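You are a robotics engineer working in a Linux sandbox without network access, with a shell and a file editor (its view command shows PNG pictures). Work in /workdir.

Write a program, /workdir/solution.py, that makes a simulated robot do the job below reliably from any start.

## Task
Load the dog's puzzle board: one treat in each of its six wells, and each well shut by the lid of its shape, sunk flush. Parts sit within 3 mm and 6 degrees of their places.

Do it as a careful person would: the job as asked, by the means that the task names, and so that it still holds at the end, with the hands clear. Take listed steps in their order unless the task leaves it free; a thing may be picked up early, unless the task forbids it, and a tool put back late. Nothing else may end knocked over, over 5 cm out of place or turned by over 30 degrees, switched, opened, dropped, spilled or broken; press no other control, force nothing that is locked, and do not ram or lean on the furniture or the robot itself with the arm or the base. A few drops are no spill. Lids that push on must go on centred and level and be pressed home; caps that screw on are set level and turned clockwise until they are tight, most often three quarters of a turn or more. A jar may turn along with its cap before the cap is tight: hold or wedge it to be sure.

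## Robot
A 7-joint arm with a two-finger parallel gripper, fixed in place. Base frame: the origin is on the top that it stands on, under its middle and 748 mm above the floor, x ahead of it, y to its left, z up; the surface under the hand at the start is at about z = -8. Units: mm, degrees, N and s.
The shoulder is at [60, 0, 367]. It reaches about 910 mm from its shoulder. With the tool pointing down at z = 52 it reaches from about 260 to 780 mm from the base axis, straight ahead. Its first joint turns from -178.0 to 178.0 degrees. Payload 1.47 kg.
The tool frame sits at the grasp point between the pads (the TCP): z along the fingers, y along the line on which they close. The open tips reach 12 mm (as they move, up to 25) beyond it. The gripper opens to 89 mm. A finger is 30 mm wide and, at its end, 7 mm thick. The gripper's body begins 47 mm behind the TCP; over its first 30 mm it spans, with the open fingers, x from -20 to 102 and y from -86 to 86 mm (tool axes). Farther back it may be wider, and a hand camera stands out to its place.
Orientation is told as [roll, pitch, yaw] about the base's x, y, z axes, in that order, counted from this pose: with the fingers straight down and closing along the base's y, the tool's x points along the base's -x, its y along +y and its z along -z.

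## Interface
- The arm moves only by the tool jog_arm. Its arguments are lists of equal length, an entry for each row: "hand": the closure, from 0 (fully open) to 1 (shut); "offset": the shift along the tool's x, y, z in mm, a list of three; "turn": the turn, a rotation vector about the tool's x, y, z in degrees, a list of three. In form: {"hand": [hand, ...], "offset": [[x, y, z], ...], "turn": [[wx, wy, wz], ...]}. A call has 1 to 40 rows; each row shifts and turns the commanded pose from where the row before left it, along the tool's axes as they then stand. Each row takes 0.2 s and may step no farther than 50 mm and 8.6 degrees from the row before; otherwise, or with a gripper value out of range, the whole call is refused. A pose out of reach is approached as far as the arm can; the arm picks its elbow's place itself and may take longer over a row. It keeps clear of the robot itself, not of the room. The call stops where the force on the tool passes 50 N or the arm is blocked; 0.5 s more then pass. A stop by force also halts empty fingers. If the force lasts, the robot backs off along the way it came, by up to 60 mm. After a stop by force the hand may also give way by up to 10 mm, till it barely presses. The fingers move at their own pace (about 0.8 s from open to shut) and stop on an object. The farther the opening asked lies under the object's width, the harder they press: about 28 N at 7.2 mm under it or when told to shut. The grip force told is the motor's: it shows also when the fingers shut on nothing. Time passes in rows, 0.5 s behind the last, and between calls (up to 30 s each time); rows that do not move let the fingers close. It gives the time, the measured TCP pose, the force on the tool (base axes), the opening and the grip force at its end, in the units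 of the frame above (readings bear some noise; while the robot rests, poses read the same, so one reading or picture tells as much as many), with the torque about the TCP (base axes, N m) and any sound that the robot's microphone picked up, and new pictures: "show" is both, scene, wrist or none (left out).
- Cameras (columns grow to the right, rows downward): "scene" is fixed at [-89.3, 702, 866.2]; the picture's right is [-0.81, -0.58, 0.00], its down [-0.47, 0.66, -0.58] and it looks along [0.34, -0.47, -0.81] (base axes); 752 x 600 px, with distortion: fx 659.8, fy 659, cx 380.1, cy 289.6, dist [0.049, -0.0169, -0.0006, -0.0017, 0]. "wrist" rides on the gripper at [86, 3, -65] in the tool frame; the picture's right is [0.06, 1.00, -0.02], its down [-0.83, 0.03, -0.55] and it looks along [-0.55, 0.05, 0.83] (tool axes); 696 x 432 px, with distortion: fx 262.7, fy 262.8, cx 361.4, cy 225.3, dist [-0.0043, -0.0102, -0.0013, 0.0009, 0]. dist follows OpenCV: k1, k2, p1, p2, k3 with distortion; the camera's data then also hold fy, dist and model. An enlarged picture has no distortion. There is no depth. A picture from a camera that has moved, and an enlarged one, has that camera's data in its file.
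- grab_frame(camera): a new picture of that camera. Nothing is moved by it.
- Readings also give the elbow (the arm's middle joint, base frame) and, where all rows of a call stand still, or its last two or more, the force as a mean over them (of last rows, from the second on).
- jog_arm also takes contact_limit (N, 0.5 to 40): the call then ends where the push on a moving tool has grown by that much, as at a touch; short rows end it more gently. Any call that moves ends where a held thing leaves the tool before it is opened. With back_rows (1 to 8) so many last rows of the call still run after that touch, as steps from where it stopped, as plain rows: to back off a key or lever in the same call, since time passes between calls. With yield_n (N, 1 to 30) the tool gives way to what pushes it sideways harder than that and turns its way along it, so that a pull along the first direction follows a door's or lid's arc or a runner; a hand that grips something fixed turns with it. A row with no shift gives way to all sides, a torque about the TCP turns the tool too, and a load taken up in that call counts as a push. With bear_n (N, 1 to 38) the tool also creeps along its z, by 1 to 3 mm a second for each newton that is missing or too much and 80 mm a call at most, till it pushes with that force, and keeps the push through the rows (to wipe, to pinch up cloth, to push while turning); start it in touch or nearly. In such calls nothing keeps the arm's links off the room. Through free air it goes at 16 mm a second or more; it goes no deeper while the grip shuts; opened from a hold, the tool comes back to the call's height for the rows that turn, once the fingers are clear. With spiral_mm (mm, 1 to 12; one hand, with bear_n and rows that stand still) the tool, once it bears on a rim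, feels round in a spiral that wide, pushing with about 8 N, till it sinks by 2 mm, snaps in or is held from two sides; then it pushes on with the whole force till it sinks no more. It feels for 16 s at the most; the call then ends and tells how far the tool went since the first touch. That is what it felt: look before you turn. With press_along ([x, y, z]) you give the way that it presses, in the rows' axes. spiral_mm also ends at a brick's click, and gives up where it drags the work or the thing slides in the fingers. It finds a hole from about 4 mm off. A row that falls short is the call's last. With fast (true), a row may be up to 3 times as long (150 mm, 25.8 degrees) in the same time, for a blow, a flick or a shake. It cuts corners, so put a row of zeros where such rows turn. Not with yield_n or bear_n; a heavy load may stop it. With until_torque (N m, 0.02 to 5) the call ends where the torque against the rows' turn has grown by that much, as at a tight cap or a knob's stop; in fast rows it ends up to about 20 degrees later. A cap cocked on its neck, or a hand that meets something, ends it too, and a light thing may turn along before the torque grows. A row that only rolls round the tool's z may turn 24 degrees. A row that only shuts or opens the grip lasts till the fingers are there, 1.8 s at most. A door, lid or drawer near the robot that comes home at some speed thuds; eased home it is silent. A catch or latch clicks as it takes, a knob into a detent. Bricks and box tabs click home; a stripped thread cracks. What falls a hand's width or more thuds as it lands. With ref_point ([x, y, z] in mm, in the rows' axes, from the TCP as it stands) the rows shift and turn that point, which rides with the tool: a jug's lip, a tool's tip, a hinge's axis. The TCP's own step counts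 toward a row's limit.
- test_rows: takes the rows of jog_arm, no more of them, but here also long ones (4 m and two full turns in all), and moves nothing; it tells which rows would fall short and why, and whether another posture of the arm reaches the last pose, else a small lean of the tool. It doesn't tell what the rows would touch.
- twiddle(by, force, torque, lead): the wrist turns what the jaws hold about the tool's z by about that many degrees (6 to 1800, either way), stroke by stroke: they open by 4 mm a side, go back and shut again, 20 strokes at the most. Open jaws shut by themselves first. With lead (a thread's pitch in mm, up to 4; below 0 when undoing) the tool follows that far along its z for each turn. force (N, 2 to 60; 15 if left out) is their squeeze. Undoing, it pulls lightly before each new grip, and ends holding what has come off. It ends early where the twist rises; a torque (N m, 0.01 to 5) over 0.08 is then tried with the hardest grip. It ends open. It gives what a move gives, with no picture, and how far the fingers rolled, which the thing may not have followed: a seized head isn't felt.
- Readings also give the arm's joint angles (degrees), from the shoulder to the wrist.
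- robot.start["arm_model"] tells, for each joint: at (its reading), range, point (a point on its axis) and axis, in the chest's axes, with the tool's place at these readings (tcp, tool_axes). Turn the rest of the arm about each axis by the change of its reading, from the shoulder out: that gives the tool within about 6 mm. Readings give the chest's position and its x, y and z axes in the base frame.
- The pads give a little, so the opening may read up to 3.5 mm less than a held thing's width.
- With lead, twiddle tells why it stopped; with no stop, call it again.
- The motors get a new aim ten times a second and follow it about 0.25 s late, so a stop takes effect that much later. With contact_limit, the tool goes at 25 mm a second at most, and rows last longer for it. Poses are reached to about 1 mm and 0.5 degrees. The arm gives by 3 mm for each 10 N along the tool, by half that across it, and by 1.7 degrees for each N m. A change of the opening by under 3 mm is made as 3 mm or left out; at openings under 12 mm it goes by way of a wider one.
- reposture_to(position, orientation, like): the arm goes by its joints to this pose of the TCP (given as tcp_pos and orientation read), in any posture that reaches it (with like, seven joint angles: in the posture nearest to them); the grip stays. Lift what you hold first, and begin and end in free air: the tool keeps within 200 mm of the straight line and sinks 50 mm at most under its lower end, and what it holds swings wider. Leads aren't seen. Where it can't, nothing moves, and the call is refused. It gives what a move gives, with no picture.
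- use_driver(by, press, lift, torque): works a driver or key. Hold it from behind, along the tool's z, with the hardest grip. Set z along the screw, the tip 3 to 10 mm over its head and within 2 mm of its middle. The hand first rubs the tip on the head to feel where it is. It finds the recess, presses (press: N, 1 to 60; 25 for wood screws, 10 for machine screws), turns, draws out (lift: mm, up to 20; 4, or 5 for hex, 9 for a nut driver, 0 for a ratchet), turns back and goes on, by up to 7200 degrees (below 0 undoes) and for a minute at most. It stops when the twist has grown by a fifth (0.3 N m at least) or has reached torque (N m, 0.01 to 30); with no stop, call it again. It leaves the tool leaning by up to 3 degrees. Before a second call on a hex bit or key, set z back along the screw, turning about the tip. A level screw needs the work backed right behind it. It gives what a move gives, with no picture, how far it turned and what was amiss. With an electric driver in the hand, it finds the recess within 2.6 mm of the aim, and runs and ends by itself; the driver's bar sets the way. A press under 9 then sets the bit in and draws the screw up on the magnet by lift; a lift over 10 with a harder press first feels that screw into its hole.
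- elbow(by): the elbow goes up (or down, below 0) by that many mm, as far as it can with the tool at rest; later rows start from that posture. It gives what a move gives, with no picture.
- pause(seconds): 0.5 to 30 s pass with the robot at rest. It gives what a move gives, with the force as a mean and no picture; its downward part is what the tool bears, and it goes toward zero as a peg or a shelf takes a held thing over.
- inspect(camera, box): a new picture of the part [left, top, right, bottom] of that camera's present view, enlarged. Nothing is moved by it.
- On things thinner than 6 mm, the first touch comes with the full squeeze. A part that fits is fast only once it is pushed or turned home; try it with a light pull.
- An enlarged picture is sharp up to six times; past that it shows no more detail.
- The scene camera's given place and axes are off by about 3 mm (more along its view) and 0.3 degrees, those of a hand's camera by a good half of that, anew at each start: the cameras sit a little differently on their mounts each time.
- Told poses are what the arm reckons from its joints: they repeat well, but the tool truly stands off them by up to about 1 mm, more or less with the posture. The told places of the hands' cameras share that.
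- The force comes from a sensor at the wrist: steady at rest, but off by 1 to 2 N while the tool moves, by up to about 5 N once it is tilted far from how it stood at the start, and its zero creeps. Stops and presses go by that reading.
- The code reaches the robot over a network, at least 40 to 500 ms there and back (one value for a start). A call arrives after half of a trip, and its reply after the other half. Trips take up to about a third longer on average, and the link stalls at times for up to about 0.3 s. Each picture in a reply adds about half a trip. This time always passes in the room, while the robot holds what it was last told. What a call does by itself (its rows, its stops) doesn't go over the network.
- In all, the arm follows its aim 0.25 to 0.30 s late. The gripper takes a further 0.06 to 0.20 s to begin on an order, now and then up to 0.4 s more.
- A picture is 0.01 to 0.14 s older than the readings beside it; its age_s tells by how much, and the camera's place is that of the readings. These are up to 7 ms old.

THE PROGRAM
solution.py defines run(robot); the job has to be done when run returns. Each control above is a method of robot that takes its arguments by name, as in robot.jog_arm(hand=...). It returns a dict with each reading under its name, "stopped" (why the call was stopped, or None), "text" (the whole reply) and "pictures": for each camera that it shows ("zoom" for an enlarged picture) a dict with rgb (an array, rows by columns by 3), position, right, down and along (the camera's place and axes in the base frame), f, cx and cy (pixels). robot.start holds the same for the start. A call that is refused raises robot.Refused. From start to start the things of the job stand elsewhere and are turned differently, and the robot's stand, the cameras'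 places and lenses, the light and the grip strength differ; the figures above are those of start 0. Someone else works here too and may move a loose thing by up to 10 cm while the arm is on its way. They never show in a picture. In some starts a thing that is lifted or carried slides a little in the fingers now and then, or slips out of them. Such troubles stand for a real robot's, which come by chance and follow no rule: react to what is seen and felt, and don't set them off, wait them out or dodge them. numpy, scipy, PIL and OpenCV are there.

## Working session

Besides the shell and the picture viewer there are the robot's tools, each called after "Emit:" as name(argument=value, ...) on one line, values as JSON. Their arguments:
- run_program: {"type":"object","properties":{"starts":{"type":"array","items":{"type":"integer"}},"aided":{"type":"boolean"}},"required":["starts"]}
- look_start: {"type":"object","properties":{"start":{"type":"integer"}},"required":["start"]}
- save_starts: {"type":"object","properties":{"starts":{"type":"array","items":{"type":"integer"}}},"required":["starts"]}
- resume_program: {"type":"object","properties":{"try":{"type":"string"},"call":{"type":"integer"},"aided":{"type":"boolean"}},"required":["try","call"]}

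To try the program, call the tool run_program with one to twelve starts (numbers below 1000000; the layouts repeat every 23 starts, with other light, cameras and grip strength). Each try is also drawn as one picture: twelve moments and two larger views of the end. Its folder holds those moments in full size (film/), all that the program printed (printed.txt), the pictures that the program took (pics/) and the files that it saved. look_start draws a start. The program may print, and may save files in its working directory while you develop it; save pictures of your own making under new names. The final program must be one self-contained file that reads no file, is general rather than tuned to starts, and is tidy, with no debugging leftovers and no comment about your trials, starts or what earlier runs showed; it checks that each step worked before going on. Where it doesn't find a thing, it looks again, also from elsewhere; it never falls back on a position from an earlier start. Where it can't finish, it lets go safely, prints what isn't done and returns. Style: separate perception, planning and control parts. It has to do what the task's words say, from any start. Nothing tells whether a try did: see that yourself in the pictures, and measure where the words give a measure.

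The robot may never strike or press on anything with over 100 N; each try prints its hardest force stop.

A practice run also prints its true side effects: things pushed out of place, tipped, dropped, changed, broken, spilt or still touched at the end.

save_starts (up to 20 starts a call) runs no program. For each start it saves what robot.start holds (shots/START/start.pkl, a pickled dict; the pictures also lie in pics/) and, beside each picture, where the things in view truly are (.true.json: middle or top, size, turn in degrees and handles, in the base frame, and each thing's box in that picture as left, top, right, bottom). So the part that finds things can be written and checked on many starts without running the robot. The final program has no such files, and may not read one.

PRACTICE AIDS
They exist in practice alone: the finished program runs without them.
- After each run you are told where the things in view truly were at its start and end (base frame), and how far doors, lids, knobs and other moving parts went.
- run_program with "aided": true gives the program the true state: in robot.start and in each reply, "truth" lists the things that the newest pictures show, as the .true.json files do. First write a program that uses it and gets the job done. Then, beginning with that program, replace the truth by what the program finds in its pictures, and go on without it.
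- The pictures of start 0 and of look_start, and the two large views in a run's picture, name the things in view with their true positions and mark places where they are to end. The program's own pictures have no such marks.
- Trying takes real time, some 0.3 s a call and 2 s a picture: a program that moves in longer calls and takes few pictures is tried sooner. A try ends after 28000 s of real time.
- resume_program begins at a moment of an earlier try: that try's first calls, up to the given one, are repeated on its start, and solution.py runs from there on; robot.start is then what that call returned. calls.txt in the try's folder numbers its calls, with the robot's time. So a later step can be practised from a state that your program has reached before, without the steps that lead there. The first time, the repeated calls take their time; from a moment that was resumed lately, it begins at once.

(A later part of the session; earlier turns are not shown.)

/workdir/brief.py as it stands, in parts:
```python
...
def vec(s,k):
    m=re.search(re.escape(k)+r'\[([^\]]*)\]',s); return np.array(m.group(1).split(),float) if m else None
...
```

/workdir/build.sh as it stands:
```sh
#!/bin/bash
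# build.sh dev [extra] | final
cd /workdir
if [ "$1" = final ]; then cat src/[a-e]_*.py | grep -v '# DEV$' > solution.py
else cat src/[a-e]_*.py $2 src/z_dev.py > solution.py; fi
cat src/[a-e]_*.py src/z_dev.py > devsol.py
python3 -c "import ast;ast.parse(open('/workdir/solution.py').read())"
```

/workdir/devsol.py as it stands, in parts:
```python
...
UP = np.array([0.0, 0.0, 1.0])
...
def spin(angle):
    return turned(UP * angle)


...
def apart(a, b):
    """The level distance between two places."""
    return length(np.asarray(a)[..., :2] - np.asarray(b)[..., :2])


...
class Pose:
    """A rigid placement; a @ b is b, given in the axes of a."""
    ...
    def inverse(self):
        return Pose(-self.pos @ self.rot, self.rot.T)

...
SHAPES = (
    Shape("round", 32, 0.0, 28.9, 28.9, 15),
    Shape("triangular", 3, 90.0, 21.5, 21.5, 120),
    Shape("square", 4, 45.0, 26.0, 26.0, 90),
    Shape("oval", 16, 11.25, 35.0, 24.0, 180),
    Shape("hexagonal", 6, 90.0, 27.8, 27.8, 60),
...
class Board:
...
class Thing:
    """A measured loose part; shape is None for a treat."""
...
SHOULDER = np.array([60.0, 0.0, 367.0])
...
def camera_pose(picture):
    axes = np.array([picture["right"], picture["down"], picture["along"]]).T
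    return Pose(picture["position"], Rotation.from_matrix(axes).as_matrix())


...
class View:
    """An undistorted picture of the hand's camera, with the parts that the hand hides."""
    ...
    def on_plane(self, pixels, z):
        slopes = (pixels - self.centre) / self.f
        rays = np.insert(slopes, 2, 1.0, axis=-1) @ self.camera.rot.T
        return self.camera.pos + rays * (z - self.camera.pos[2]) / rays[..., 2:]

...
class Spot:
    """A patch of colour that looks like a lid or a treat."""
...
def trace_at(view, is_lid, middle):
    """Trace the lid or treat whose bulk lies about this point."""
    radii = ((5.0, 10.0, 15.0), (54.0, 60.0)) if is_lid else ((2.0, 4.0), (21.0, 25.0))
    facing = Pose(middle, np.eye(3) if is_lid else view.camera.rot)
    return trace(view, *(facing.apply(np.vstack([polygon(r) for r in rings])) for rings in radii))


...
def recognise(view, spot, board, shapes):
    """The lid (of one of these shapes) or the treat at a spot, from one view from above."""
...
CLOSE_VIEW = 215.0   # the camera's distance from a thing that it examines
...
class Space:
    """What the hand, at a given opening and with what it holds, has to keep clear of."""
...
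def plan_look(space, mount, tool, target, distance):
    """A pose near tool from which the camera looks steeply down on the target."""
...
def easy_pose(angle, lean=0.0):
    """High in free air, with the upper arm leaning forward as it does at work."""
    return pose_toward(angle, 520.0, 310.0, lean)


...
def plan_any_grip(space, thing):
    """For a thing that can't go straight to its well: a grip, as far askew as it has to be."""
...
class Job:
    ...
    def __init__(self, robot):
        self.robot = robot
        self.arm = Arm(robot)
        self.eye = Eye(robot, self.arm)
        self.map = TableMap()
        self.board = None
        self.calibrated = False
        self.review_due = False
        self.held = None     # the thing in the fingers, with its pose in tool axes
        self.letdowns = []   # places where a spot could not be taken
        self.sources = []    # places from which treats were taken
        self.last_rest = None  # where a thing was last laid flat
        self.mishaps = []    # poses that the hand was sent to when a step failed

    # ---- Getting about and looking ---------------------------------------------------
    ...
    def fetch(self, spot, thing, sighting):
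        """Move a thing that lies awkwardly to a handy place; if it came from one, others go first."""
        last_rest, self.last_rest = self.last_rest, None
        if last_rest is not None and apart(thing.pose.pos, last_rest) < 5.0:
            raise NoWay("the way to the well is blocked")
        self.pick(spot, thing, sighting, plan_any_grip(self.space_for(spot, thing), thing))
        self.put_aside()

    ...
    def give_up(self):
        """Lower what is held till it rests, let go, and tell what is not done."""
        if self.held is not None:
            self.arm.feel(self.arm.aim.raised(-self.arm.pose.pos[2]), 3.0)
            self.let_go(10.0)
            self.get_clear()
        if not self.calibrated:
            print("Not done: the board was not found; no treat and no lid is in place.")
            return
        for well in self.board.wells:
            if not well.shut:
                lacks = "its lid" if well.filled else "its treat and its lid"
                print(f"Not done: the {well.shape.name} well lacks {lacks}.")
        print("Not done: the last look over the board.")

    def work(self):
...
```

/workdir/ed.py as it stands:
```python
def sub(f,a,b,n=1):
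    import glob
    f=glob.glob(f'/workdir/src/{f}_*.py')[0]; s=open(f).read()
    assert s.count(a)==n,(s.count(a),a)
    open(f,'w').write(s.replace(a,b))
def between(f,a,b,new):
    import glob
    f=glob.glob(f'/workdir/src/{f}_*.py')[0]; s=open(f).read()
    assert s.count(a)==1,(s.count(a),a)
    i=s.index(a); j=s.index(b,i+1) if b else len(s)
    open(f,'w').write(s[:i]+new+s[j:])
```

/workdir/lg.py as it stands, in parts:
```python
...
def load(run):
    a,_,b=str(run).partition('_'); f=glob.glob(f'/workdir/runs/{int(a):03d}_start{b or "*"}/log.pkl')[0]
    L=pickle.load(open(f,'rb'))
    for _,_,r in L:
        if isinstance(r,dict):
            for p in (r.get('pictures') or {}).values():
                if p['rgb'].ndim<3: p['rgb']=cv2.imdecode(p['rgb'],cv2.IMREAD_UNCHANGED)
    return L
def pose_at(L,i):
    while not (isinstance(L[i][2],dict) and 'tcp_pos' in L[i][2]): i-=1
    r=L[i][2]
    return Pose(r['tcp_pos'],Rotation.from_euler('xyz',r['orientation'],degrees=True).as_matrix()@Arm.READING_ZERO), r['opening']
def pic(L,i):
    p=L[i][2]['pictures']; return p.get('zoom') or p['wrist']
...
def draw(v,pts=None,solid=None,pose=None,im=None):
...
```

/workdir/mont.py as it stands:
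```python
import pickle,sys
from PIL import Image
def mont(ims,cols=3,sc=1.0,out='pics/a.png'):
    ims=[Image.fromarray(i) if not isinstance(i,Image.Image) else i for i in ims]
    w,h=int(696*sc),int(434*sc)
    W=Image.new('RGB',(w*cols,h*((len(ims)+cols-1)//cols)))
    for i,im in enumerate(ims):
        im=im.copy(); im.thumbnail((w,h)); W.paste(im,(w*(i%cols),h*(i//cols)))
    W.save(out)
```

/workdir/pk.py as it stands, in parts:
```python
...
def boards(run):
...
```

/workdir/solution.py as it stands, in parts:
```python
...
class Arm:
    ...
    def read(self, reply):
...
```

Emit:
run_program(starts=[69,71,73,75,77,79], aided=true)

```text
start 69: the program ran to its end; ended at 842 s after 390 calls; force stops 0; side effects: none; picture: runs/033_start69/film.png
truly, at the start (base frame, mm): dog puzzle board middle [300.0, 190.0, 9.0], turned -41.0 degrees; dog treat middle [126.0, 451.0, 3.0], turned -170.0 degrees; round lid middle [595.0, 203.0, 7.0], turned -41.0 degrees; dog treat middle [83.0, 445.0, 3.0], turned 28.0 degrees; triangular lid middle [657.0, -92.0, 7.0], turned -7.0 degrees; dog treat middle [18.0, 463.0, 3.0], turned -138.0 degrees; square lid middle [580.0, 399.0, 7.0], turned 170.0 degrees; dog treat middle [101.0, 373.0, 3.0], turned 159.0 degrees; oval lid middle [551.0, 31.0, 7.0], turned 35.0 degrees; dog treat middle [56.0, 390.0, 3.0], turned -77.0 degrees; hexagonal lid middle [752.0, 126.0, 7.0], turned 151.0 degrees; dog treat middle [15.0, 417.0, 3.0], turned 126.0 degrees; pentagonal lid middle [718.0, 238.0, 7.0], turned 110.0 degrees; treat tray middle [65.0, 428.0, -3.0], turned 162.0 degrees
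truly, at the end (base frame, mm): dog puzzle board middle [300.0, 190.0, 9.0], turned -41.0 degrees; round lid middle [204.0, 214.0, 35.0], turned -57.0 degrees; triangular lid middle [261.0, 159.0, 35.0], turned 79.0 degrees; square lid middle [338.0, 97.0, 35.0], turned 139.0 degrees; oval lid middle [262.0, 282.0, 35.0], turned 140.0 degrees; hexagonal lid middle [329.0, 224.0, 35.0], turned -160.0 degrees; pentagonal lid middle [394.0, 165.0, 35.0], turned 103.0 degrees
Setback: the fingers are empty.
Setback: the fingers are empty.
Setback: the fingers are empty.
Setback: the fingers are empty.
Setback: the fingers are empty.
Setback: the fingers are empty.
Setback: the fingers are empty.
Done: each of the six wells holds a treat and is shut by its lid.
cpu 67s

start 71: the program ran to its end; ended at 961 s after 429 calls; force stops 0; side effects: none; picture: runs/033_start71/film.png
truly, at the start (base frame, mm): dog puzzle board middle [409.0, 26.0, 14.0], turned 47.0 degrees; dog treat middle [317.0, 358.0, 8.0], turned 163.0 degrees; round lid middle [801.0, -199.0, 12.0], turned 157.0 degrees; dog treat middle [227.0, 344.0, 8.0], turned 154.0 degrees; triangular lid middle [737.0, 195.0, 12.0], turned -169.0 degrees; dog treat middle [182.0, 314.0, 8.0], turned -108.0 degrees; square lid middle [703.0, -33.0, 12.0], turned -129.0 degrees; dog treat middle [337.0, 300.0, 8.0], turned 134.0 degrees; oval lid middle [514.0, -173.0, 12.0], turned 143.0 degrees; dog treat middle [235.0, 289.0, 8.0], turned -121.0 degrees; hexagonal lid middle [582.0, -123.0, 12.0], turned -155.0 degrees; dog treat middle [198.0, 274.0, 8.0], turned 96.0 degrees; pentagonal lid middle [692.0, -147.0, 12.0], turned 125.0 degrees; treat tray middle [252.0, 309.0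, 1.0], turned -170.0 degrees
truly, at the end (base frame, mm): dog puzzle board middle [409.0, 26.0, 14.0], turned 47.0 degrees; round lid middle [380.0, -79.0, 43.0], turned -26.0 degrees; triangular lid middle [443.0, -19.0, 43.0], turned 167.0 degrees; square lid middle [511.0, 65.0, 43.0], turned -133.0 degrees; oval lid middle [308.0, -12.0, 43.0], turned -132.0 degrees; hexagonal lid middle [373.0, 59.0, 43.0], turned 108.0 degrees; pentagonal lid middle [436.0, 128.0, 43.0], turned 120.0 degrees; treat tray middle [252.0, 309.0, 1.0], turned -170.0 degrees
Setback: the fingers are empty.
Setback: the fingers are empty.
Setback: the fingers are empty.
Setback: the fingers are empty.
Setback: the fingers are empty.
Setback: the fingers are empty.
Setback: the fingers are empty.
Setback: the fingers are empty.
Done: each of the six wells holds a treat and is shut by its lid.
cpu 79s

start 73: the program ran to its end; ended at 834 s after 412 calls; force stops 0; side effects: none; picture: runs/033_start73/film.png
truly, at the start (base frame, mm): dog puzzle board middle [476.0, -3.0, 10.0], turned 101.0 degrees; dog treat middle [266.0, -148.0, 4.0], turned 172.0 degrees; round lid middle [735.0, 179.0, 8.0], turned -96.0 degrees; dog treat middle [233.0, -166.0, 4.0], turned -63.0 degrees; triangular lid middle [395.0, 343.0, 8.0], turned 59.0 degrees; dog treat middle [199.0, -220.0, 4.0], turned 68.0 degrees; square lid middle [565.0, 252.0, 8.0], turned 23.0 degrees; dog treat middle [294.0, -212.0, 4.0], turned -114.0 degrees; oval lid middle [771.0, 318.0, 8.0], turned -117.0 degrees; dog treat middle [273.0, -249.0, 4.0], turned 39.0 degrees; hexagonal lid middle [606.0, 338.0, 8.0], turned 142.0 degrees; dog treat middle [225.0, -246.0, 4.0], turned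 127.0 degrees; pentagonal lid middle [659.0, 211.0, 8.0], turned -158.0 degrees
truly, at the end (base frame, mm): dog puzzle board middle [476.0, -3.0, 10.0], turned 101.0 degrees; round lid middle [537.0, -81.0, 36.0], turned -58.0 degrees; triangular lid middle [524.0, 14.0, 36.0], turned -19.0 degrees; square lid middle [504.0, 93.0, 36.0], turned -169.0 degrees; oval lid middle [450.0, -99.0, 36.0], turned 102.0 degrees; hexagonal lid middle [434.0, -11.0, 36.0], turned 100.0 degrees; pentagonal lid middle [416.0, 73.0, 36.0], turned 173.0 degrees; treat tray middle [258.0, -205.0, -2.0], turned -150.0 degrees
Setback: the fingers are empty.
Setback: the fingers are empty.
Setback: the fingers are empty.
Setback: the fingers are empty.
Setback: the fingers are empty.
Setback: the fingers are empty.
Setback: the fingers are empty.
Done: each of the six wells holds a treat and is shut by its lid.
cpu 69s

start 75: the program ran to its end; ended at 866 s after 418 calls; force stops 0; side effects: none; picture: runs/033_start75/film.png
truly, at the start (base frame, mm): dog puzzle board middle [433.0, -85.0, 19.0], turned 116.0 degrees; dog treat middle [366.0, 196.0, 11.0], turned 17.0 degrees; round lid middle [344.0, -376.0, 16.0], turned 27.0 degrees; dog treat middle [325.0, 220.0, 11.0], turned -77.0 degrees; triangular lid middle [617.0, -382.0, 16.0], turned 72.0 degrees; dog treat middle [273.0, 244.0, 11.0], turned 132.0 degrees; square lid middle [672.0, -58.0, 16.0], turned -14.0 degrees; dog treat middle [334.0, 162.0, 11.0], turned -77.0 degrees; oval lid middle [481.0, -495.0, 16.0], turned 10.0 degrees; dog treat middle [293.0, 154.0, 11.0], turned 90.0 degrees; hexagonal lid middle [490.0, -326.0, 16.0], turned 145.0 degrees; dog treat middle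 [242.0, 167.0, 11.0], turned -115.0 degrees; pentagonal lid middle [775.0, -329.0, 16.0], turned -122.0 degrees; treat tray middle [309.0, 187.0, 4.0], turned 161.0 degrees
truly, at the end (base frame, mm): dog puzzle board middle [433.0, -85.0, 19.0], turned 116.0 degrees; round lid middle [522.0, -153.0, 48.0], turned 68.0 degrees; triangular lid middle [469.0, -69.0, 48.0], turned 116.0 degrees; square lid middle [435.0, 27.0, 48.0], turned -65.0 degrees; oval lid middle [432.0, -197.0, 48.0], turned 115.0 degrees; hexagonal lid middle [388.0, -106.0, 48.0], turned 175.0 degrees; pentagonal lid middle [345.0, -19.0, 48.0], turned -172.0 degrees; treat tray middle [309.0, 187.0, 4.0], turned 161.0 degrees
Setback: the fingers are empty.
Setback: the fingers are empty.
Setback: the fingers are empty.
Setback: the fingers are empty.
Setback: the fingers are empty.
Setback: the fingers are empty.
Setback: the fingers are empty.
Done: each of the six wells holds a treat and is shut by its lid.
cpu 74s

start 77: the program ran to its end; ended at 923 s after 423 calls; force stops 0; side effects: none; picture: runs/033_start77/film.png
truly, at the start (base frame, mm): dog puzzle board middle [155.0, 348.0, 18.0], turned -54.0 degrees; dog treat middle [318.0, 170.0, 11.0], turned 101.0 degrees; round lid middle [-118.0, 581.0, 16.0], turned 106.0 degrees; dog treat middle [357.0, 96.0, 11.0], turned 119.0 degrees; triangular lid middle [279.0, 731.0, 16.0], turned -17.0 degrees; dog treat middle [395.0, 60.0, 11.0], turned -4.0 degrees; square lid middle [43.0, 546.0, 16.0], turned 3.0 degrees; dog treat middle [385.0, 164.0, 11.0], turned 133.0 degrees; oval lid middle [-110.0, 464.0, 16.0], turned 66.0 degrees; dog treat middle [425.0, 116.0, 11.0], turned 81.0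 degrees; hexagonal lid middle [-140.0, 284.0, 16.0], turned 64.0 degrees; dog treat middle [430.0, 71.0, 11.0], turned 78.0 degrees; pentagonal lid middle [107.0, 648.0, 16.0], turned -119.0 degrees
truly, at the end (base frame, mm): dog puzzle board middle [155.0, 348.0, 18.0], turned -54.0 degrees; round lid middle [54.0, 400.0, 47.0], turned 113.0 degrees; triangular lid middle [103.0, 323.0, 47.0], turned 66.0 degrees; square lid middle [174.0, 237.0, 47.0], turned -54.0 degrees; oval lid middle [136.0, 460.0, 47.0], turned 127.0 degrees; hexagonal lid middle [196.0, 379.0, 47.0], turned 6.0 degrees; pentagonal lid middle [258.0, 295.0, 47.0], turned -126.0 degrees; treat tray middle [387.0, 121.0, 4.0], turned -70.0 degrees
Setback: the fingers are empty.
Setback: the fingers are empty.
Setback: the thing no longer lies as it was seen.
Setback: the fingers are empty.
Setback: the fingers are empty.
Setback: the fingers are empty.
Setback: the fingers are empty.
Setback: the fingers are empty.
Done: each of the six wells holds a treat and is shut by its lid.
cpu 68s

start 79: the program ran to its end; ended at 769 s after 409 calls; force stops 0; side effects: none; picture: runs/033_start79/film.png
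truly, at the start (base frame, mm): dog puzzle board middle [305.0, -216.0, 18.0], turned -157.0 degrees; dog treat middle [381.0, 68.0, 11.0], turned 141.0 degrees; round lid middle [562.0, -297.0, 16.0], turned 30.0 degrees; dog treat middle [356.0, 137.0, 11.0], turned 58.0 degrees; triangular lid middle [359.0, -661.0, 16.0], turned -161.0 degrees; dog treat middle [353.0, 191.0, 11.0], turned 61.0 degrees; square lid middle [417.0, -467.0, 16.0], turned -112.0 degrees; dog treat middle [291.0, 73.0, 11.0], turned -70.0 degrees; oval lid middle [224.0, -461.0, 16.0], turned 52.0 degrees; dog treat middle [308.0, 121.0, 11.0], turned -11.0 degrees; hexagonal lid middle [638.0, -527.0, 16.0], turned 151.0 degrees; dog treat middle [294.0, 184.0, 11.0], turned 100.0 degrees; pentagonal lid middle [261.0, -561.0, 16.0], turned -157.0 degrees
truly, at the end (base frame, mm): dog puzzle board middle [305.0, -216.0, 18.0], turned -157.0 degrees; round lid middle [379.0, -130.0, 48.0], turned 32.0 degrees; triangular lid middle [294.0, -162.0, 48.0], turned -38.0 degrees; square lid middle [193.0, -208.0, 48.0], turned -157.0 degrees; oval lid middle [418.0, -224.0, 48.0], turned 22.0 degrees; hexagonal lid middle [326.0, -263.0, 48.0], turned 142.0 degrees; pentagonal lid middle [233.0, -305.0, 48.0], turned -157.0 degrees; treat tray middle [335.0, 123.0, 4.0], turned 93.0 degrees
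Setback: the fingers are empty.
Setback: the fingers are empty.
Setback: the fingers are empty.
Setback: the fingers are empty.
Setback: the fingers are empty.
Setback: the fingers are empty.
Setback: the fingers are empty.
Done: each of the six wells holds a treat and is shut by its lid.
cpu 68s
```

```bash
cd /workdir && python3 brief.py 33 | grep -E "==|STOPPED|REFUSED|EXC|TEXT|loose|lowered|flush|closed" | grep -v thud | cut -c1-170 | head -60; ./build.sh final; awk 'length>100{print FILENAME": "FNR": "length}' solution.py; grep -n "note(\|DEV" solution.py; cat > unused.py <<'E'
import ast,re,collections
src=open('solution.py').read(); t=ast.parse(src)
words=collections.Counter(n.id for n in ast.walk(t) if isinstance(n,ast.Name) and isinstance(n.ctx,ast.Load))+collections.Counter(n.attr for n in ast.walk(t) if isinstance(n,ast.Attribute) and isinstance(n.ctx,ast.Load))
for n in ast.walk(t):
    if isinstance(n,(ast.FunctionDef,ast.ClassDef)) and not words[n.name] and not n.name.startswith('__'): print('unused def',n.name)
    if isinstance(n,ast.Attribute) and isinstance(n.ctx,ast.Store) and not words[n.attr]: print('unused attr',n.attr)
    if isinstance(n,(ast.Import,ast.ImportFrom)):
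        for a in n.names:
            if not words[a.asname or a.name]: print('unused import',a.name)
    if isinstance(n,ast.FunctionDef):
        loads={m.id for m in ast.walk(n) if isinstance(m,ast.Name) and isinstance(m.ctx,ast.Load)}
        for m in ast.walk(n):
            if isinstance(m,ast.Name) and isinstance(m.ctx,ast.Store) and m.id not in loads and m.id!='_': print('unused local',n.name,m.id)
        for a in n.args.args:
            if a.arg not in loads and a.arg!='self': print('unused arg',n.name,a.arg)
for n in t.body:
    if isinstance(n,ast.Assign):
        for m in ast.walk(n.targets[0]):
            if isinstance(m,ast.Name) and not words[m.id]: print('unused const',m.id)
import builtins
defined=set(dir(builtins))|{n.id for n in ast.walk(t) if isinstance(n,ast.Name) and isinstance(n.ctx,ast.Store)}|{n.name for n in ast.walk(t) if isinstance(n,(ast.FunctionDef,ast.ClassDef,ast.ExceptHandler))}|{n.arg for n in ast.walk(t) if isinstance(n,ast.arg)}|{a.asname or a.name for n in ast.walk(t) if isinstance(n,(ast.Import,ast.ImportFrom)) for a in n.names}
print('undefined',{n.id for n in ast.walk(t) if isinstance(n,ast.Name)}-defined)
E
python3 unused.py; wc -l solution.py
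```

```text
== runs/033_start69/notes.txt
== runs/033_start71/notes.txt
[303 t=673] lowered err=[-0.55 0.13 1.31] force=8.00 lean=10.34
[354 t=801] STOPPED why=stopped in row 6: the held thing left the tool; the commanded pose is now the measured one
[399 t=895] lowered err=[-0.33 -0.43 1.67] force=8.00 lean=4.90
[400 t=896] lowered err=[-0.23 -0.33 0.27] force=10.00 lean=4.90
== runs/033_start73/notes.txt
== runs/033_start75/notes.txt
== runs/033_start77/notes.txt
[355 t=786] STOPPED why=stopped in row 4: the held thing left the tool; the commanded pose is now the measured one
== runs/033_start79/notes.txt
solution.py: 1725: 102
unused def run
undefined set()
1889 solution.py
```

```bash
cd /workdir && python3 - <<'E'
from ed import *
sub('e','"""Move a thing that lies awkwardly to a handy place; if it came from one, others go first."""','"""Move a thing that lies awkwardly to a handy place, but not twice running."""')
sub('e','''        self.held = None     # the thing in the fingers, with its pose in tool axes
        self.letdowns = []   # places where a spot could not be taken
        self.sources = []    # places from which treats were taken
        self.last_rest = None  # where a thing was last laid flat
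        self.mishaps = []    # poses that the hand was sent to when a step failed
''','''        self.held = None       # the thing in the fingers, with its pose in tool axes
        self.letdowns = []     # places where a spot could not be taken
        self.sources = []      # places from which treats were taken
        self.last_rest = None  # where a thing was last laid flat
        self.mishaps = []      # poses that the hand was sent to when a step failed
''')
sub('e','''        print("Not done: the last look over the board.")
''','''        print("Not done: the closing check of the board from above.")
''')
E
./build.sh dev; cat > t9.py <<'E'
from devsol import *
import pickle
mount=Pose([86,3,-65],np.array([[.06,1,-.02],[-.83,.03,-.55],[-.55,.05,.83]]).T)
for ang in (-150,-130,-100,90,100,110,120,130,140,150):
    row=''
    bb=np.clip(ang,-70,70)
    B=Board(Pose(SHOULDER*(1,1,0)+spin(bb-np.sign(ang)*20)@(400,0,33),spin(0)),1.0,[])
    for r in (280,340,400,460,520,600,700,800,860):
        p=SHOULDER*(1,1,0)+spin(ang)@(r,0,-5); s=''
        try: plan_look(Space(B,[],[],89),mount,easy_pose(ang),p+UP*12,CLOSE_VIEW); s+='v'
        except NoWay: s+='.'
        for sh,c in ((None,'t'),(SHAPES[2],'l')):
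            th=Thing(sh,1.0,Pose(p,spin(20)),None)
            try:
                if sh is None and r>600: s+=' '; continue
                plan_any_grip(Space(B,[],[],th.open_gap),th); s+=c
            except NoWay: s+='.'
        row+=f' {r}:{s}'
    print(ang,row)
E
time python3 t9.py
```

```text
-150  280:vtl 340:vtl 400:vtl 460:vtl 520:vtl 600:vtl 700:v l 800:v l 860:v .
-130  280:vtl 340:vtl 400:vtl 460:vtl 520:vtl 600:vtl 700:v l 800:v l 860:v .
-100  280:vtl 340:vtl 400:vtl 460:vtl 520:vtl 600:vtl 700:v l 800:v l 860:v .
90  280:vtl 340:vtl 400:vtl 460:vtl 520:vtl 600:vtl 700:v l 800:v l 860:v .
100  280:vtl 340:vtl 400:vtl 460:vtl 520:vtl 600:vtl 700:v l 800:v l 860:v .
110  280:vtl 340:vtl 400:vtl 460:vtl 520:vtl 600:vtl 700:v l 800:v l 860:v .
120  280:v.l 340:vtl 400:vtl 460:vtl 520:v.l 600:v.l 700:v l 800:v . 860:v .
130  280:v.. 340:v.l 400:v.l 460:v.l 520:v.. 600:v.. 700:v . 800:. . 860:. .
140  280:v.. 340:v.l 400:v.l 460:v.l 520:v.l 600:v.. 700:v . 800:. . 860:. .
150  280:vtl 340:vtl 400:vtl 460:vtl 520:vtl 600:vtl 700:v l 800:v . 860:v .
real	1m41.670s
user	1m41.098s
sys	0m0.097s
```

```bash
cd /workdir && ./build.sh final && python3 unused.py && awk 'length>100' solution.py; grep -n "open(\|pickle\|truth\|note(" solution.py; md5sum solution.py; cp solution.py final_v1.py
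```

```text
unused def run
undefined set()
4e89deec7d7d9ba4e011cca2f733a32d  solution.py
```

Emit:
run_program(starts=[12,13,14,15])

```text
start 12: the program ran to its end; ended at 516 s after 269 calls; force stops 0; side effects: none; picture: runs/034_start12/film.png
truly, at the start (base frame, mm): dog puzzle board middle [449.0, -138.0, 11.0], turned -30.0 degrees; dog treat middle [147.0, -253.0, 5.0], turned 61.0 degrees; round lid middle [576.0, 170.0, 9.0], turned 94.0 degrees; dog treat middle [116.0, -274.0, 5.0], turned 101.0 degrees; triangular lid middle [441.0, 203.0, 9.0], turned 134.0 degrees; dog treat middle [67.0, -353.0, 5.0], turned -170.0 degrees; square lid middle [321.0, 302.0, 9.0], turned -116.0 degrees; dog treat middle [180.0, -257.0, 5.0], turned 147.0 degrees; oval lid middle [541.0, 95.0, 9.0], turned 101.0 degrees; dog treat middle [151.0, -330.0, 5.0], turned -93.0 degrees; hexagonal lid middle [428.0, 94.0, 9.0], turned 151.0 degrees; dog treat middle [119.0, -380.0, 5.0], turned -60.0 degrees; pentagonal lid middle [530.0, 284.0, 9.0], turned -142.0 degrees; treat tray middle [127.0, -306.0, -1.0], turned -122.0 degrees
truly, at the end (base frame, mm): dog puzzle board middle [449.0, -138.0, 11.0], turned -30.0 degrees; round lid middle [347.0, -132.0, 38.0], turned 51.0 degrees; triangular lid middle [417.0, -178.0, 38.0], turned 90.0 degrees; square lid middle [505.0, -224.0, 38.0], turned 150.0 degrees; oval lid middle [393.0, -53.0, 38.0], turned 150.0 degrees; hexagonal lid middle [472.0, -99.0, 38.0], turned 151.0 degrees; pentagonal lid middle [551.0, -148.0, 38.0], turned -174.0 degrees; treat tray middle [127.0, -306.0, -1.0], turned -122.0 degrees
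Done: each of the six wells holds a treat and is shut by its lid.

start 13: the program ran to its end; ended at 575 s after 274 calls; force stops 0; side effects: none; picture: runs/034_start13/film.png
truly, at the start (base frame, mm): dog puzzle board middle [506.0, -24.0, 19.0], turned 120.0 degrees; dog treat middle [323.0, -198.0, 12.0], turned 153.0 degrees; round lid middle [515.0, 267.0, 17.0], turned 47.0 degrees; dog treat middle [291.0, -226.0, 12.0], turned 49.0 degrees; triangular lid middle [892.0, 108.0, 17.0], turned -138.0 degrees; dog treat middle [244.0, -214.0, 12.0], turned -43.0 degrees; square lid middle [694.0, 272.0, 17.0], turned -36.0 degrees; dog treat middle [362.0, -251.0, 12.0], turned -176.0 degrees; oval lid middle [646.0, 71.0, 17.0], turned 59.0 degrees; dog treat middle [320.0, -250.0, 12.0], turned -42.0 degrees; hexagonal lid middle [834.0, 21.0, 17.0], turned 149.0 degrees; dog treat middle [261.0, -271.0, 12.0], turned 85.0 degrees; pentagonal lid middle [615.0, 357.0, 17.0], turned 64.0 degrees
truly, at the end (base frame, mm): dog puzzle board middle [506.0, -24.0, 19.0], turned 120.0 degrees; round lid middle [597.0, -85.0, 47.0], turned 35.0 degrees; triangular lid middle [559.0, -5.0, 47.0], turned -120.0 degrees; square lid middle [501.0, 86.0, 47.0], turned -61.0 degrees; oval lid middle [512.0, -133.0, 47.0], turned 120.0 degrees; hexagonal lid middle [464.0, -48.0, 47.0], turned 60.0 degrees; pentagonal lid middle [413.0, 39.0, 47.0], turned 47.0 degrees; treat tray middle [301.0, -235.0, 5.0], turned -154.0 degrees
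Done: each of the six wells holds a treat and is shut by its lid.

start 14: the program ran to its end; ended at 4526 s after 2272 calls; force stops 0; side effects: none; picture: runs/034_start14/film.png
truly, at the start (base frame, mm): dog puzzle board middle [572.0, 69.0, 12.0], turned 149.0 degrees; dog treat middle [304.0, -133.0, 6.0], turned -67.0 degrees; round lid middle [626.0, 335.0, 10.0], turned -165.0 degrees; dog treat middle [324.0, -162.0, 6.0], turned 17.0 degrees; triangular lid middle [392.0, 289.0, 10.0], turned 120.0 degrees; dog treat middle [294.0, -205.0, 6.0], turned 129.0 degrees; square lid middle [444.0, 375.0, 10.0], turned -89.0 degrees; dog treat middle [384.0, -99.0, 6.0], turned 163.0 degrees; oval lid middle [686.0, 212.0, 10.0], turned 150.0 degrees; dog treat middle [368.0, -150.0, 6.0], turned -170.0 degrees; hexagonal lid middle [540.0, 288.0, 10.0], turned 62.0 degrees; dog treat middle [372.0, -216.0, 6.0], turned -145.0 degrees; pentagonal lid middle [820.0, 251.0, 10.0], turned -138.0 degrees
truly, at the end (base frame, mm): dog puzzle board middle [572.0, 69.0, 12.0], turned 149.0 degrees; dog treat middle [627.0, -18.0, 8.0], turned -32.0 degrees; round lid middle [626.0, 335.0, 10.0], turned -165.0 degrees; dog treat middle [553.0, 30.0, 8.0], turned 48.0 degrees; triangular lid middle [392.0, 289.0, 10.0], turned 120.0 degrees; dog treat middle [601.0, 108.0, 8.0], turned 180.0 degrees; square lid middle [444.0, 375.0, 10.0], turned -89.0 degrees; dog treat middle [384.0, -99.0, 6.0], turned 163.0 degrees; oval lid middle [686.0, 212.0, 10.0], turned 150.0 degrees; dog treat middle [519.0, 158.0, 8.0], turned -139.0 degrees; hexagonal lid middle [540.0, 288.0, 10.0], turned 62.0 degrees; dog treat middle [678.0,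 59.0, 8.0], turned -122.0 degrees; pentagonal lid middle [820.0, 251.0, 10.0], turned -138.0 degrees; treat tray middle [336.0, -172.0, 0.0], turned -94.0 degrees
Setback: the thing no longer lies as it was seen.
Setback: the thing no longer lies as it was seen.
Setback: no treat is to be seen.
Setback: the thing no longer lies as it was seen.
Setback: the thing no longer lies as it was seen.
Setback: the thing no longer lies as it was seen.
Setback: the thing no longer lies as it was seen.
Setback: the thing no longer lies as it was seen.
Setback: the thing no longer lies as it was seen.
Setback: the thing no longer lies as it was seen.
Setback: the fingers met something on their way down.
Setback: the thing no longer lies as it was seen.
Setback: the thing no longer lies as it was seen.
Setback: the thing no longer lies as it was seen.
Setback: the thing no longer lies as it was seen.
Setback: the thing no longer lies as it was seen.
Setback: the thing no longer lies as it was seen.
Setback: the thing no longer lies as it was seen.
Setback: the thing no longer lies as it was seen.
Setback: the thing no longer lies as it was seen.
Setback: the thing no longer lies as it was seen.
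Setback: the thing no longer lies as it was seen.
Setback: the thing no longer lies as it was seen.
Setback: the thing no longer lies as it was seen.
Setback: the thing no longer lies as it was seen.
Not done: the round well lacks its lid.
Not done: the oval well lacks its lid.
Not done: the triangular well lacks its lid.
Not done: the hexagonal well lacks its lid.
Not done: the square well lacks its lid.
Not done: the pentagonal well lacks its treat and its lid.
Not done: the closing check of the board from above.

start 15: the program ran to its end; ended at 516 s after 291 calls; force stops 0; side effects: none; picture: runs/034_start15/film.png
truly, at the start (base frame, mm): dog puzzle board middle [453.0, 162.0, 15.0], turned 149.0 degrees; dog treat middle [259.0, 17.0, 9.0], turned 52.0 degrees; round lid middle [815.0, 343.0, 13.0], turned 47.0 degrees; dog treat middle [267.0, -35.0, 9.0], turned -49.0 degrees; triangular lid middle [400.0, 560.0, 13.0], turned 102.0 degrees; dog treat middle [251.0, -80.0, 9.0], turned 175.0 degrees; square lid middle [591.0, 360.0, 13.0], turned -163.0 degrees; dog treat middle [323.0, 52.0, 9.0], turned 2.0 degrees; oval lid middle [628.0, 495.0, 13.0], turned -34.0 degrees; dog treat middle [318.0, -44.0, 9.0], turned 171.0 degrees; hexagonal lid middle [398.0, 411.0, 13.0], turned 103.0 degrees; dog treat middle [301.0, -93.0, 9.0], turned -83.0 degrees; pentagonal lid middle [734.0, 44.0, 13.0], turned -155.0 degrees; treat tray middle [282.0, -24.0, 2.0], turned -93.0 degrees
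truly, at the end (base frame, mm): dog puzzle board middle [453.0, 162.0, 15.0], turned 149.0 degrees; round lid middle [559.0, 154.0, 43.0], turned 42.0 degrees; triangular lid middle [472.0, 212.0, 43.0], turned 29.0 degrees; square lid middle [396.0, 251.0, 43.0], turned -121.0 degrees; oval lid middle [511.0, 72.0, 43.0], turned 149.0 degrees; hexagonal lid middle [428.0, 121.0, 43.0], turned 28.0 degrees; pentagonal lid middle [349.0, 168.0, 43.0], turned -139.0 degrees; treat tray middle [282.0, -24.0, 2.0], turned -93.0 degrees
Setback: the thing no longer lies as it was seen.
Done: each of the six wells holds a treat and is shut by its lid.
```

View /workdir/runs/034_start14/film.png

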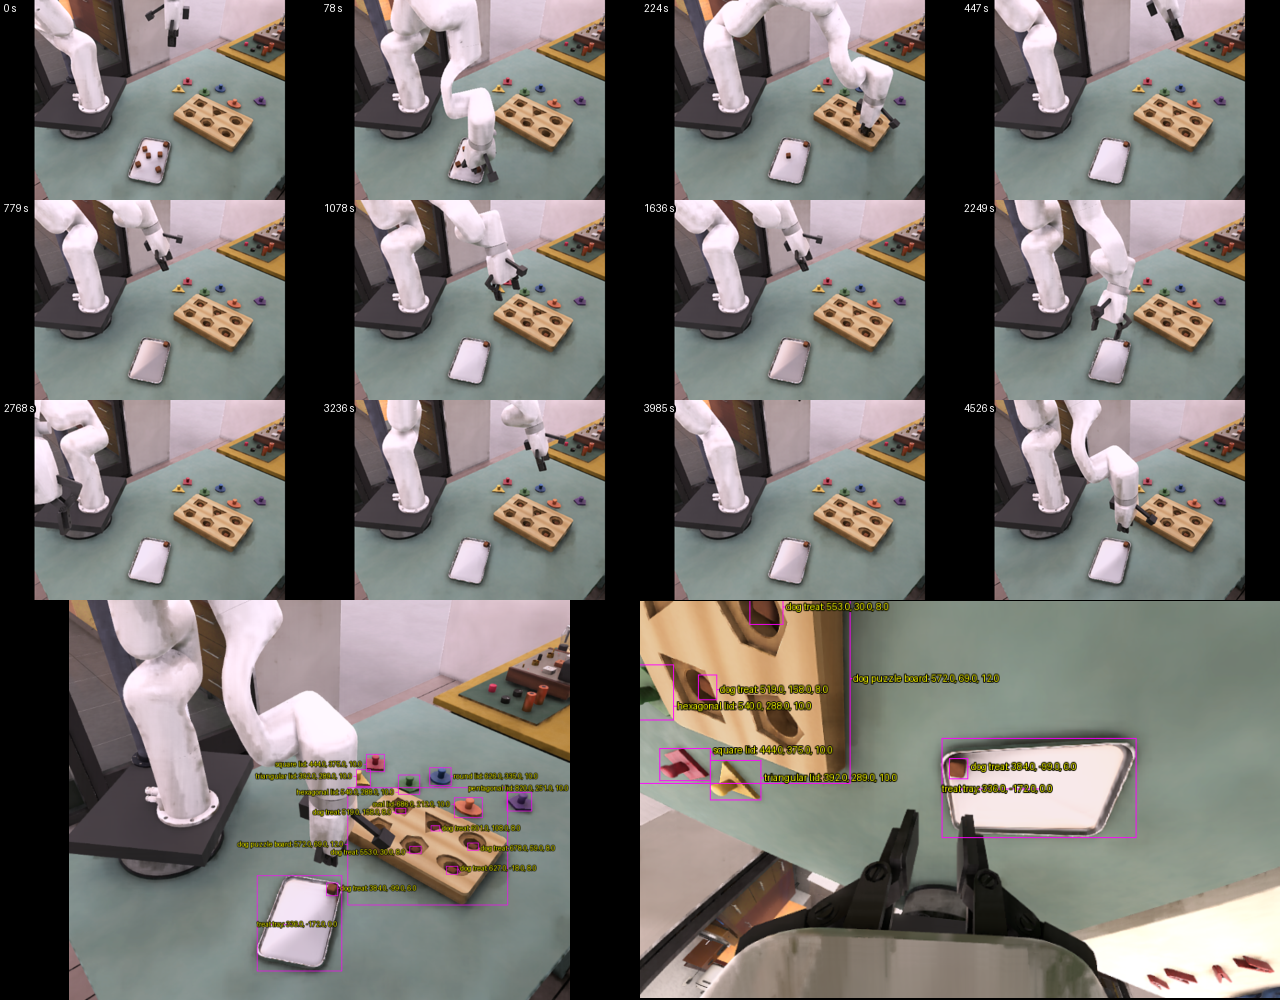

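```bash
cd /workdir; ls runs/034_start14 runs/034_start14/pics | head -30; ls runs/034_start14/pics | wc -l; sed -n 95,150p runs/034_start14/calls.txt | tr '\n' ';' | cut -c1-1500
```

```text
runs/034_start14:
calls.txt
film
film.png
pics
printed.txt
solution.py

runs/034_start14/pics:
000_scene.json
000_scene.png
000_wrist.json
000_wrist.png
003_wrist.json
003_wrist.png
005_wrist.json
005_wrist.png
008_wrist.json
008_wrist.png
011_wrist.json
011_wrist.png
013_wrist.json
013_wrist.png
015_zoom.json
015_zoom.png
025_zoom.json
025_zoom.png
027_zoom.json
027_zoom.png
030_zoom.json
2030
95 200.7 s jog_arm;96 200.8 s grab_frame;97 201.3 s inspect;98 206.7 s jog_arm;99 206.9 s inspect;100 207.9 s jog_arm;101 211.6 s jog_arm;102 213.0 s jog_arm;103 214.1 s jog_arm;104 217.9 s jog_arm;105 218.1 s inspect;106 218.3 s inspect;107 219.6 s jog_arm;108 223.7 s jog_arm;109 224.8 s jog_arm;110 226.2 s jog_arm;111 226.4 s inspect;112 230.9 s jog_arm;113 233.1 s elbow;114 233.2 s grab_frame;115 236.7 s jog_arm;116 240.5 s reposture_to;117 243.9 s jog_arm;118 244.0 s grab_frame;119 244.5 s inspect;120 247.9 s jog_arm;121 248.0 s inspect;122 249.1 s jog_arm;123 252.8 s jog_arm;124 254.1 s jog_arm;125 255.2 s jog_arm;126 258.8 s jog_arm;127 259.0 s inspect;128 259.3 s inspect;129 260.6 s jog_arm;130 264.9 s jog_arm;131 266.0 s jog_arm;132 267.5 s jog_arm;133 267.7 s inspect;134 271.3 s jog_arm;135 271.5 s grab_frame;136 272.0 s inspect;137 277.9 s jog_arm;138 279.2 s elbow;139 285.1 s jog_arm;140 290.1 s reposture_to;141 293.6 s jog_arm;142 293.7 s inspect;143 294.8 s jog_arm;144 298.4 s jog_arm;145 298.5 s grab_frame;146 299.0 s inspect;147 301.5 s jog_arm;148 301.6 s grab_frame;149 305.0 s jog_arm;150 305.2 s grab_frame;
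```

```bash
cd /workdir && cat runs/034_start14/pics/015_zoom.json | head -c 900; echo; ls runs/034_start14/pics/*zoom.png | sed 's/.*\///; s/_zoom.png//' | sort -n | tr '\n' ' ' | cut -c1-600; python3 - <<'E'
import glob,cv2,json,numpy as np
from mont import mont
fs=sorted(glob.glob('runs/034_start14/pics/*zoom.png'),key=lambda f:int(f.split('/')[-1].split('_')[0]))
sel=[]
for f in fs:
    j=json.load(open(f[:-4]+'.json')); c=j.get('camera',j)
    p=np.array(c['position']); a=np.array(c['along'])
    if p[2]<260 and np.hypot(p[0]-384,p[1]+99)<130: sel.append(f)
print(); print([f.split('/')[-1][:-9] for f in sel])
sel=[f for f in sel if int(f.split('/')[-1].split('_')[0])>165][:12]
print([f.split('/')[-1][:-9] for f in sel])
mont([cv2.resize(cv2.imread(f)[...,::-1],(696,432)) for f in sel],4,0.55)
E
```

```text
{"position": [575.7, 72.4, 363.0], "right": [0.246, -0.9683, 0.0439], "down": [-0.9547, -0.2342, 0.1836], "along": [-0.1675, -0.0871, -0.982], "f": 336.7, "cx": 369.1, "cy": 307.1, "age_s": 0.035}
015 025 027 030 032 036 039 048 049 055 060 064 072 075 078 088 089 095 098 101 108 109 114 123 125 132 133 139 148 150 157 158 164 167 174 178 279 302 306 311 379 381 385 535 538 542 602 604 608 788 790 795 862 864 868 910 912 916 1033 1039 1045 1162 1164 1168 1287 1289 1293 1364 1366 1370 1417 1423 1427 1615 1617 1621 1665 1671 1675 1765 1768 1772 1796 1798 1802 1848 1851 1856 1952 1954 1958 2112 2114 2118 2162 2164 2168 2257 2259 2263 2352 2354 

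['036', '060', '064', '098', '101', '123', '148', '167', '174', '302', '306', '379', '535', '538', '602', '604', '788', '790', '862', '864', '910', '912', '1033', '1039', '1162', '1164', '1287', '1364', '1366', '1417', '1423', '1615', '1617', '1665', '1671', '1765', '1768', '1796', '1798', '1848', '1851', '1952', '1954', '2112', '2114', '2162', '2164', '2257', '2352', '2354']
['167', '174', '302', '306', '379', '535', '538', '602', '604', '788', '790', '862']
```

View /workdir/pics/a.png

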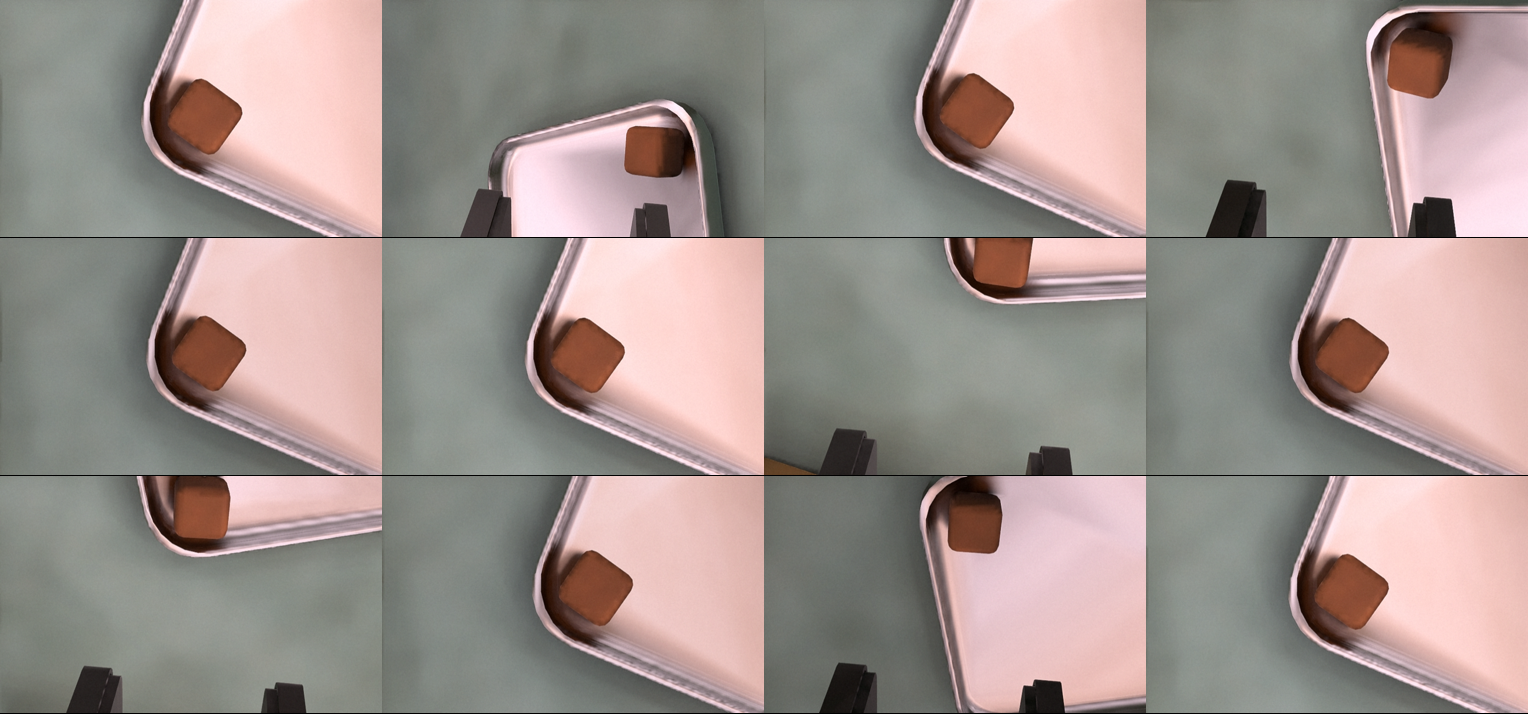

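```bash
cd /workdir && cat > raw.py <<'E'
import json,glob,cv2,numpy as np
from lg import *
MOUNT=Pose([86,3,-65],Rotation.from_matrix(np.array([[.06,1,-.02],[-.83,.03,-.55],[-.55,.05,.83]]).T).as_matrix())
def rview(run,n,gap=89.,kind='zoom'):
    f=f'/workdir/runs/{run}/pics/{n:03d}_{kind}'
    p=json.load(open(f+'.json')); p['rgb']=cv2.imread(f+'.png')[...,::-1]
    return View(p,camera_pose(p)@MOUNT.inverse(),gap,np.zeros(6))
E
cat > v10.py <<'E'
from raw import *
B=Board(Pose([572,69,31],spin(149)),0.99,[])
ims=[]
for n in (167,302,535,602):
    v=rview('034_start14',n)
    pos=v.on_plane(np.array(v.rgb.shape[1::-1])/2.,5.)
    out,col=trace_at(v,False,pos)
    th,s=recognise(v,Spot(False,pos),B,[])
    ims+=[draw(v,out),draw(v,s[1],th.solid,th.pose)]
mont([cv2.resize(i,(696,432)) for i in ims],4,.55)
E
python3 v10.py
```

```text
[0 t=0] recognise dog treat [385.94 -98.66  35.32] h=73.7 tilt=0.0 agreement=0.58 misfit=1.41 next=0
[0 t=0] recognise dog treat [383.39 -90.66  34.64] h=36.9 tilt=58.8 agreement=0.66 misfit=1.33 next=0
[0 t=0] recognise dog treat [385.84 -98.61  33.86] h=-17.2 tilt=0.0 agreement=0.59 misfit=1.46 next=0
[0 t=0] recognise dog treat [387.04 -96.72  53.37] h=-16.5 tilt=5.1 agreement=0.65 misfit=1.36 next=0
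[0 t=0] recognise dog treat [385.78 -98.6   34.02] h=73.4 tilt=0.0 agreement=0.56 misfit=1.44 next=0
[0 t=0] recognise dog treat [386.62 -96.38  51.27] h=73.8 tilt=7.3 agreement=0.70 misfit=1.40 next=0
[0 t=0] recognise dog treat [386.31 -98.17  36.85] h=73.9 tilt=0.0 agreement=0.55 misfit=1.39 next=0
[0 t=0] recognise dog treat [387.4  -96.42  52.7 ] h=74.1 tilt=5.0 agreement=0.70 misfit=1.39 next=0
```

View /workdir/pics/a.png

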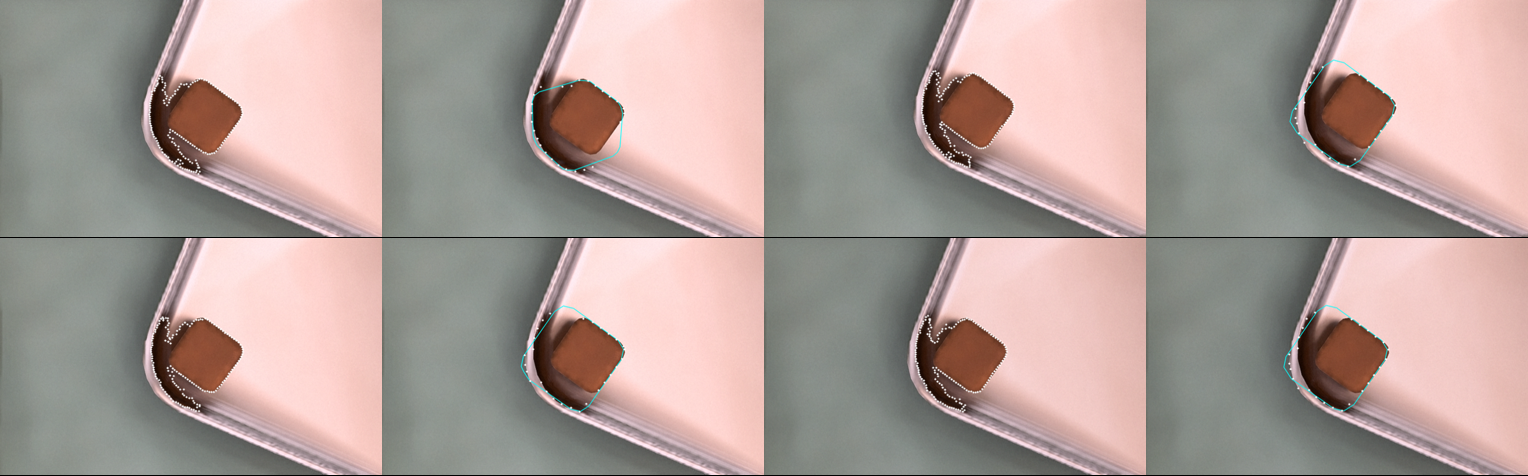

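```bash
cd /workdir && cat > mk_treats.py <<'E'
"""Treat close-ups (first and second look) with the truth."""
from pk import *
out=[]
for f in sorted(glob.glob('runs/01[4-7]_*/log.pkl')+glob.glob('runs/02[26]_*/log.pkl')+glob.glob('runs/03[2-9]_*/log.pkl')):
    run=f[5:8]+'_'+f[14:-8]; L=pickle.load(open(f,'rb')); last=None
    for i,tag,s,B,me in boards(run):
        if tag=='calibrate': k=B.scale
        if 'dog treat' not in s or tag not in('recognise','pin') or not L[i][2].get('truth'): continue
        t,g=pose_at(L,i); shot=(pic(L,i),t.pos,t.rot,g,me)
        if tag=='recognise':
            if last and last['i']==i: continue
            p=vec(s,'treat '); T=[x for x in L[i][2]['truth'] if x['name'].startswith('dog treat')]
            if not T: last=None; continue
            last=dict(run=run,i=i,first=shot,B=(B.pose.pos,B.pose.heading,k),truth=min(T,key=lambda x:apart(x['centre'],p)),second=None); out.append(last)
        elif last: last['second']=shot
pickle.dump(out,open('treats.pkl','wb')); print(len(out),sum(o['truth']['tilt'] not in(0,180) for o in out),sorted(o['truth']['tilt'] for o in out if o['truth']['tilt']%90))
E
python3 mk_treats.py; python3 - <<'E'
import glob,cv2,json,numpy as np
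from mont import mont
fs=sorted(glob.glob('runs/034_start15/pics/*zoom.png'),key=lambda f:int(f.split('/')[-1].split('_')[0]))
print([f.split('/')[-1][:-9] for f in fs])
mont([cv2.resize(cv2.imread(f)[...,::-1],(696,432)) for f in fs[4:]],10,0.22)
E
```

```text
434 31 []
['014', '023', '025', '028', '030', '034', '036', '045', '047', '053', '057', '059', '067', '068', '075', '080', '083', '090', '091', '097', '101', '103', '110', '111', '117', '120', '123', '130', '131', '136', '140', '142', '149', '150', '156', '159', '162', '165', '171', '172', '184', '188', '190', '195', '199', '201', '208', '209', '220', '224', '226', '233', '234', '245', '248', '251', '257', '258', '269', '272', '275', '281', '282', '293', '296', '298', '313', '315', '322', '323', '332', '335']
```

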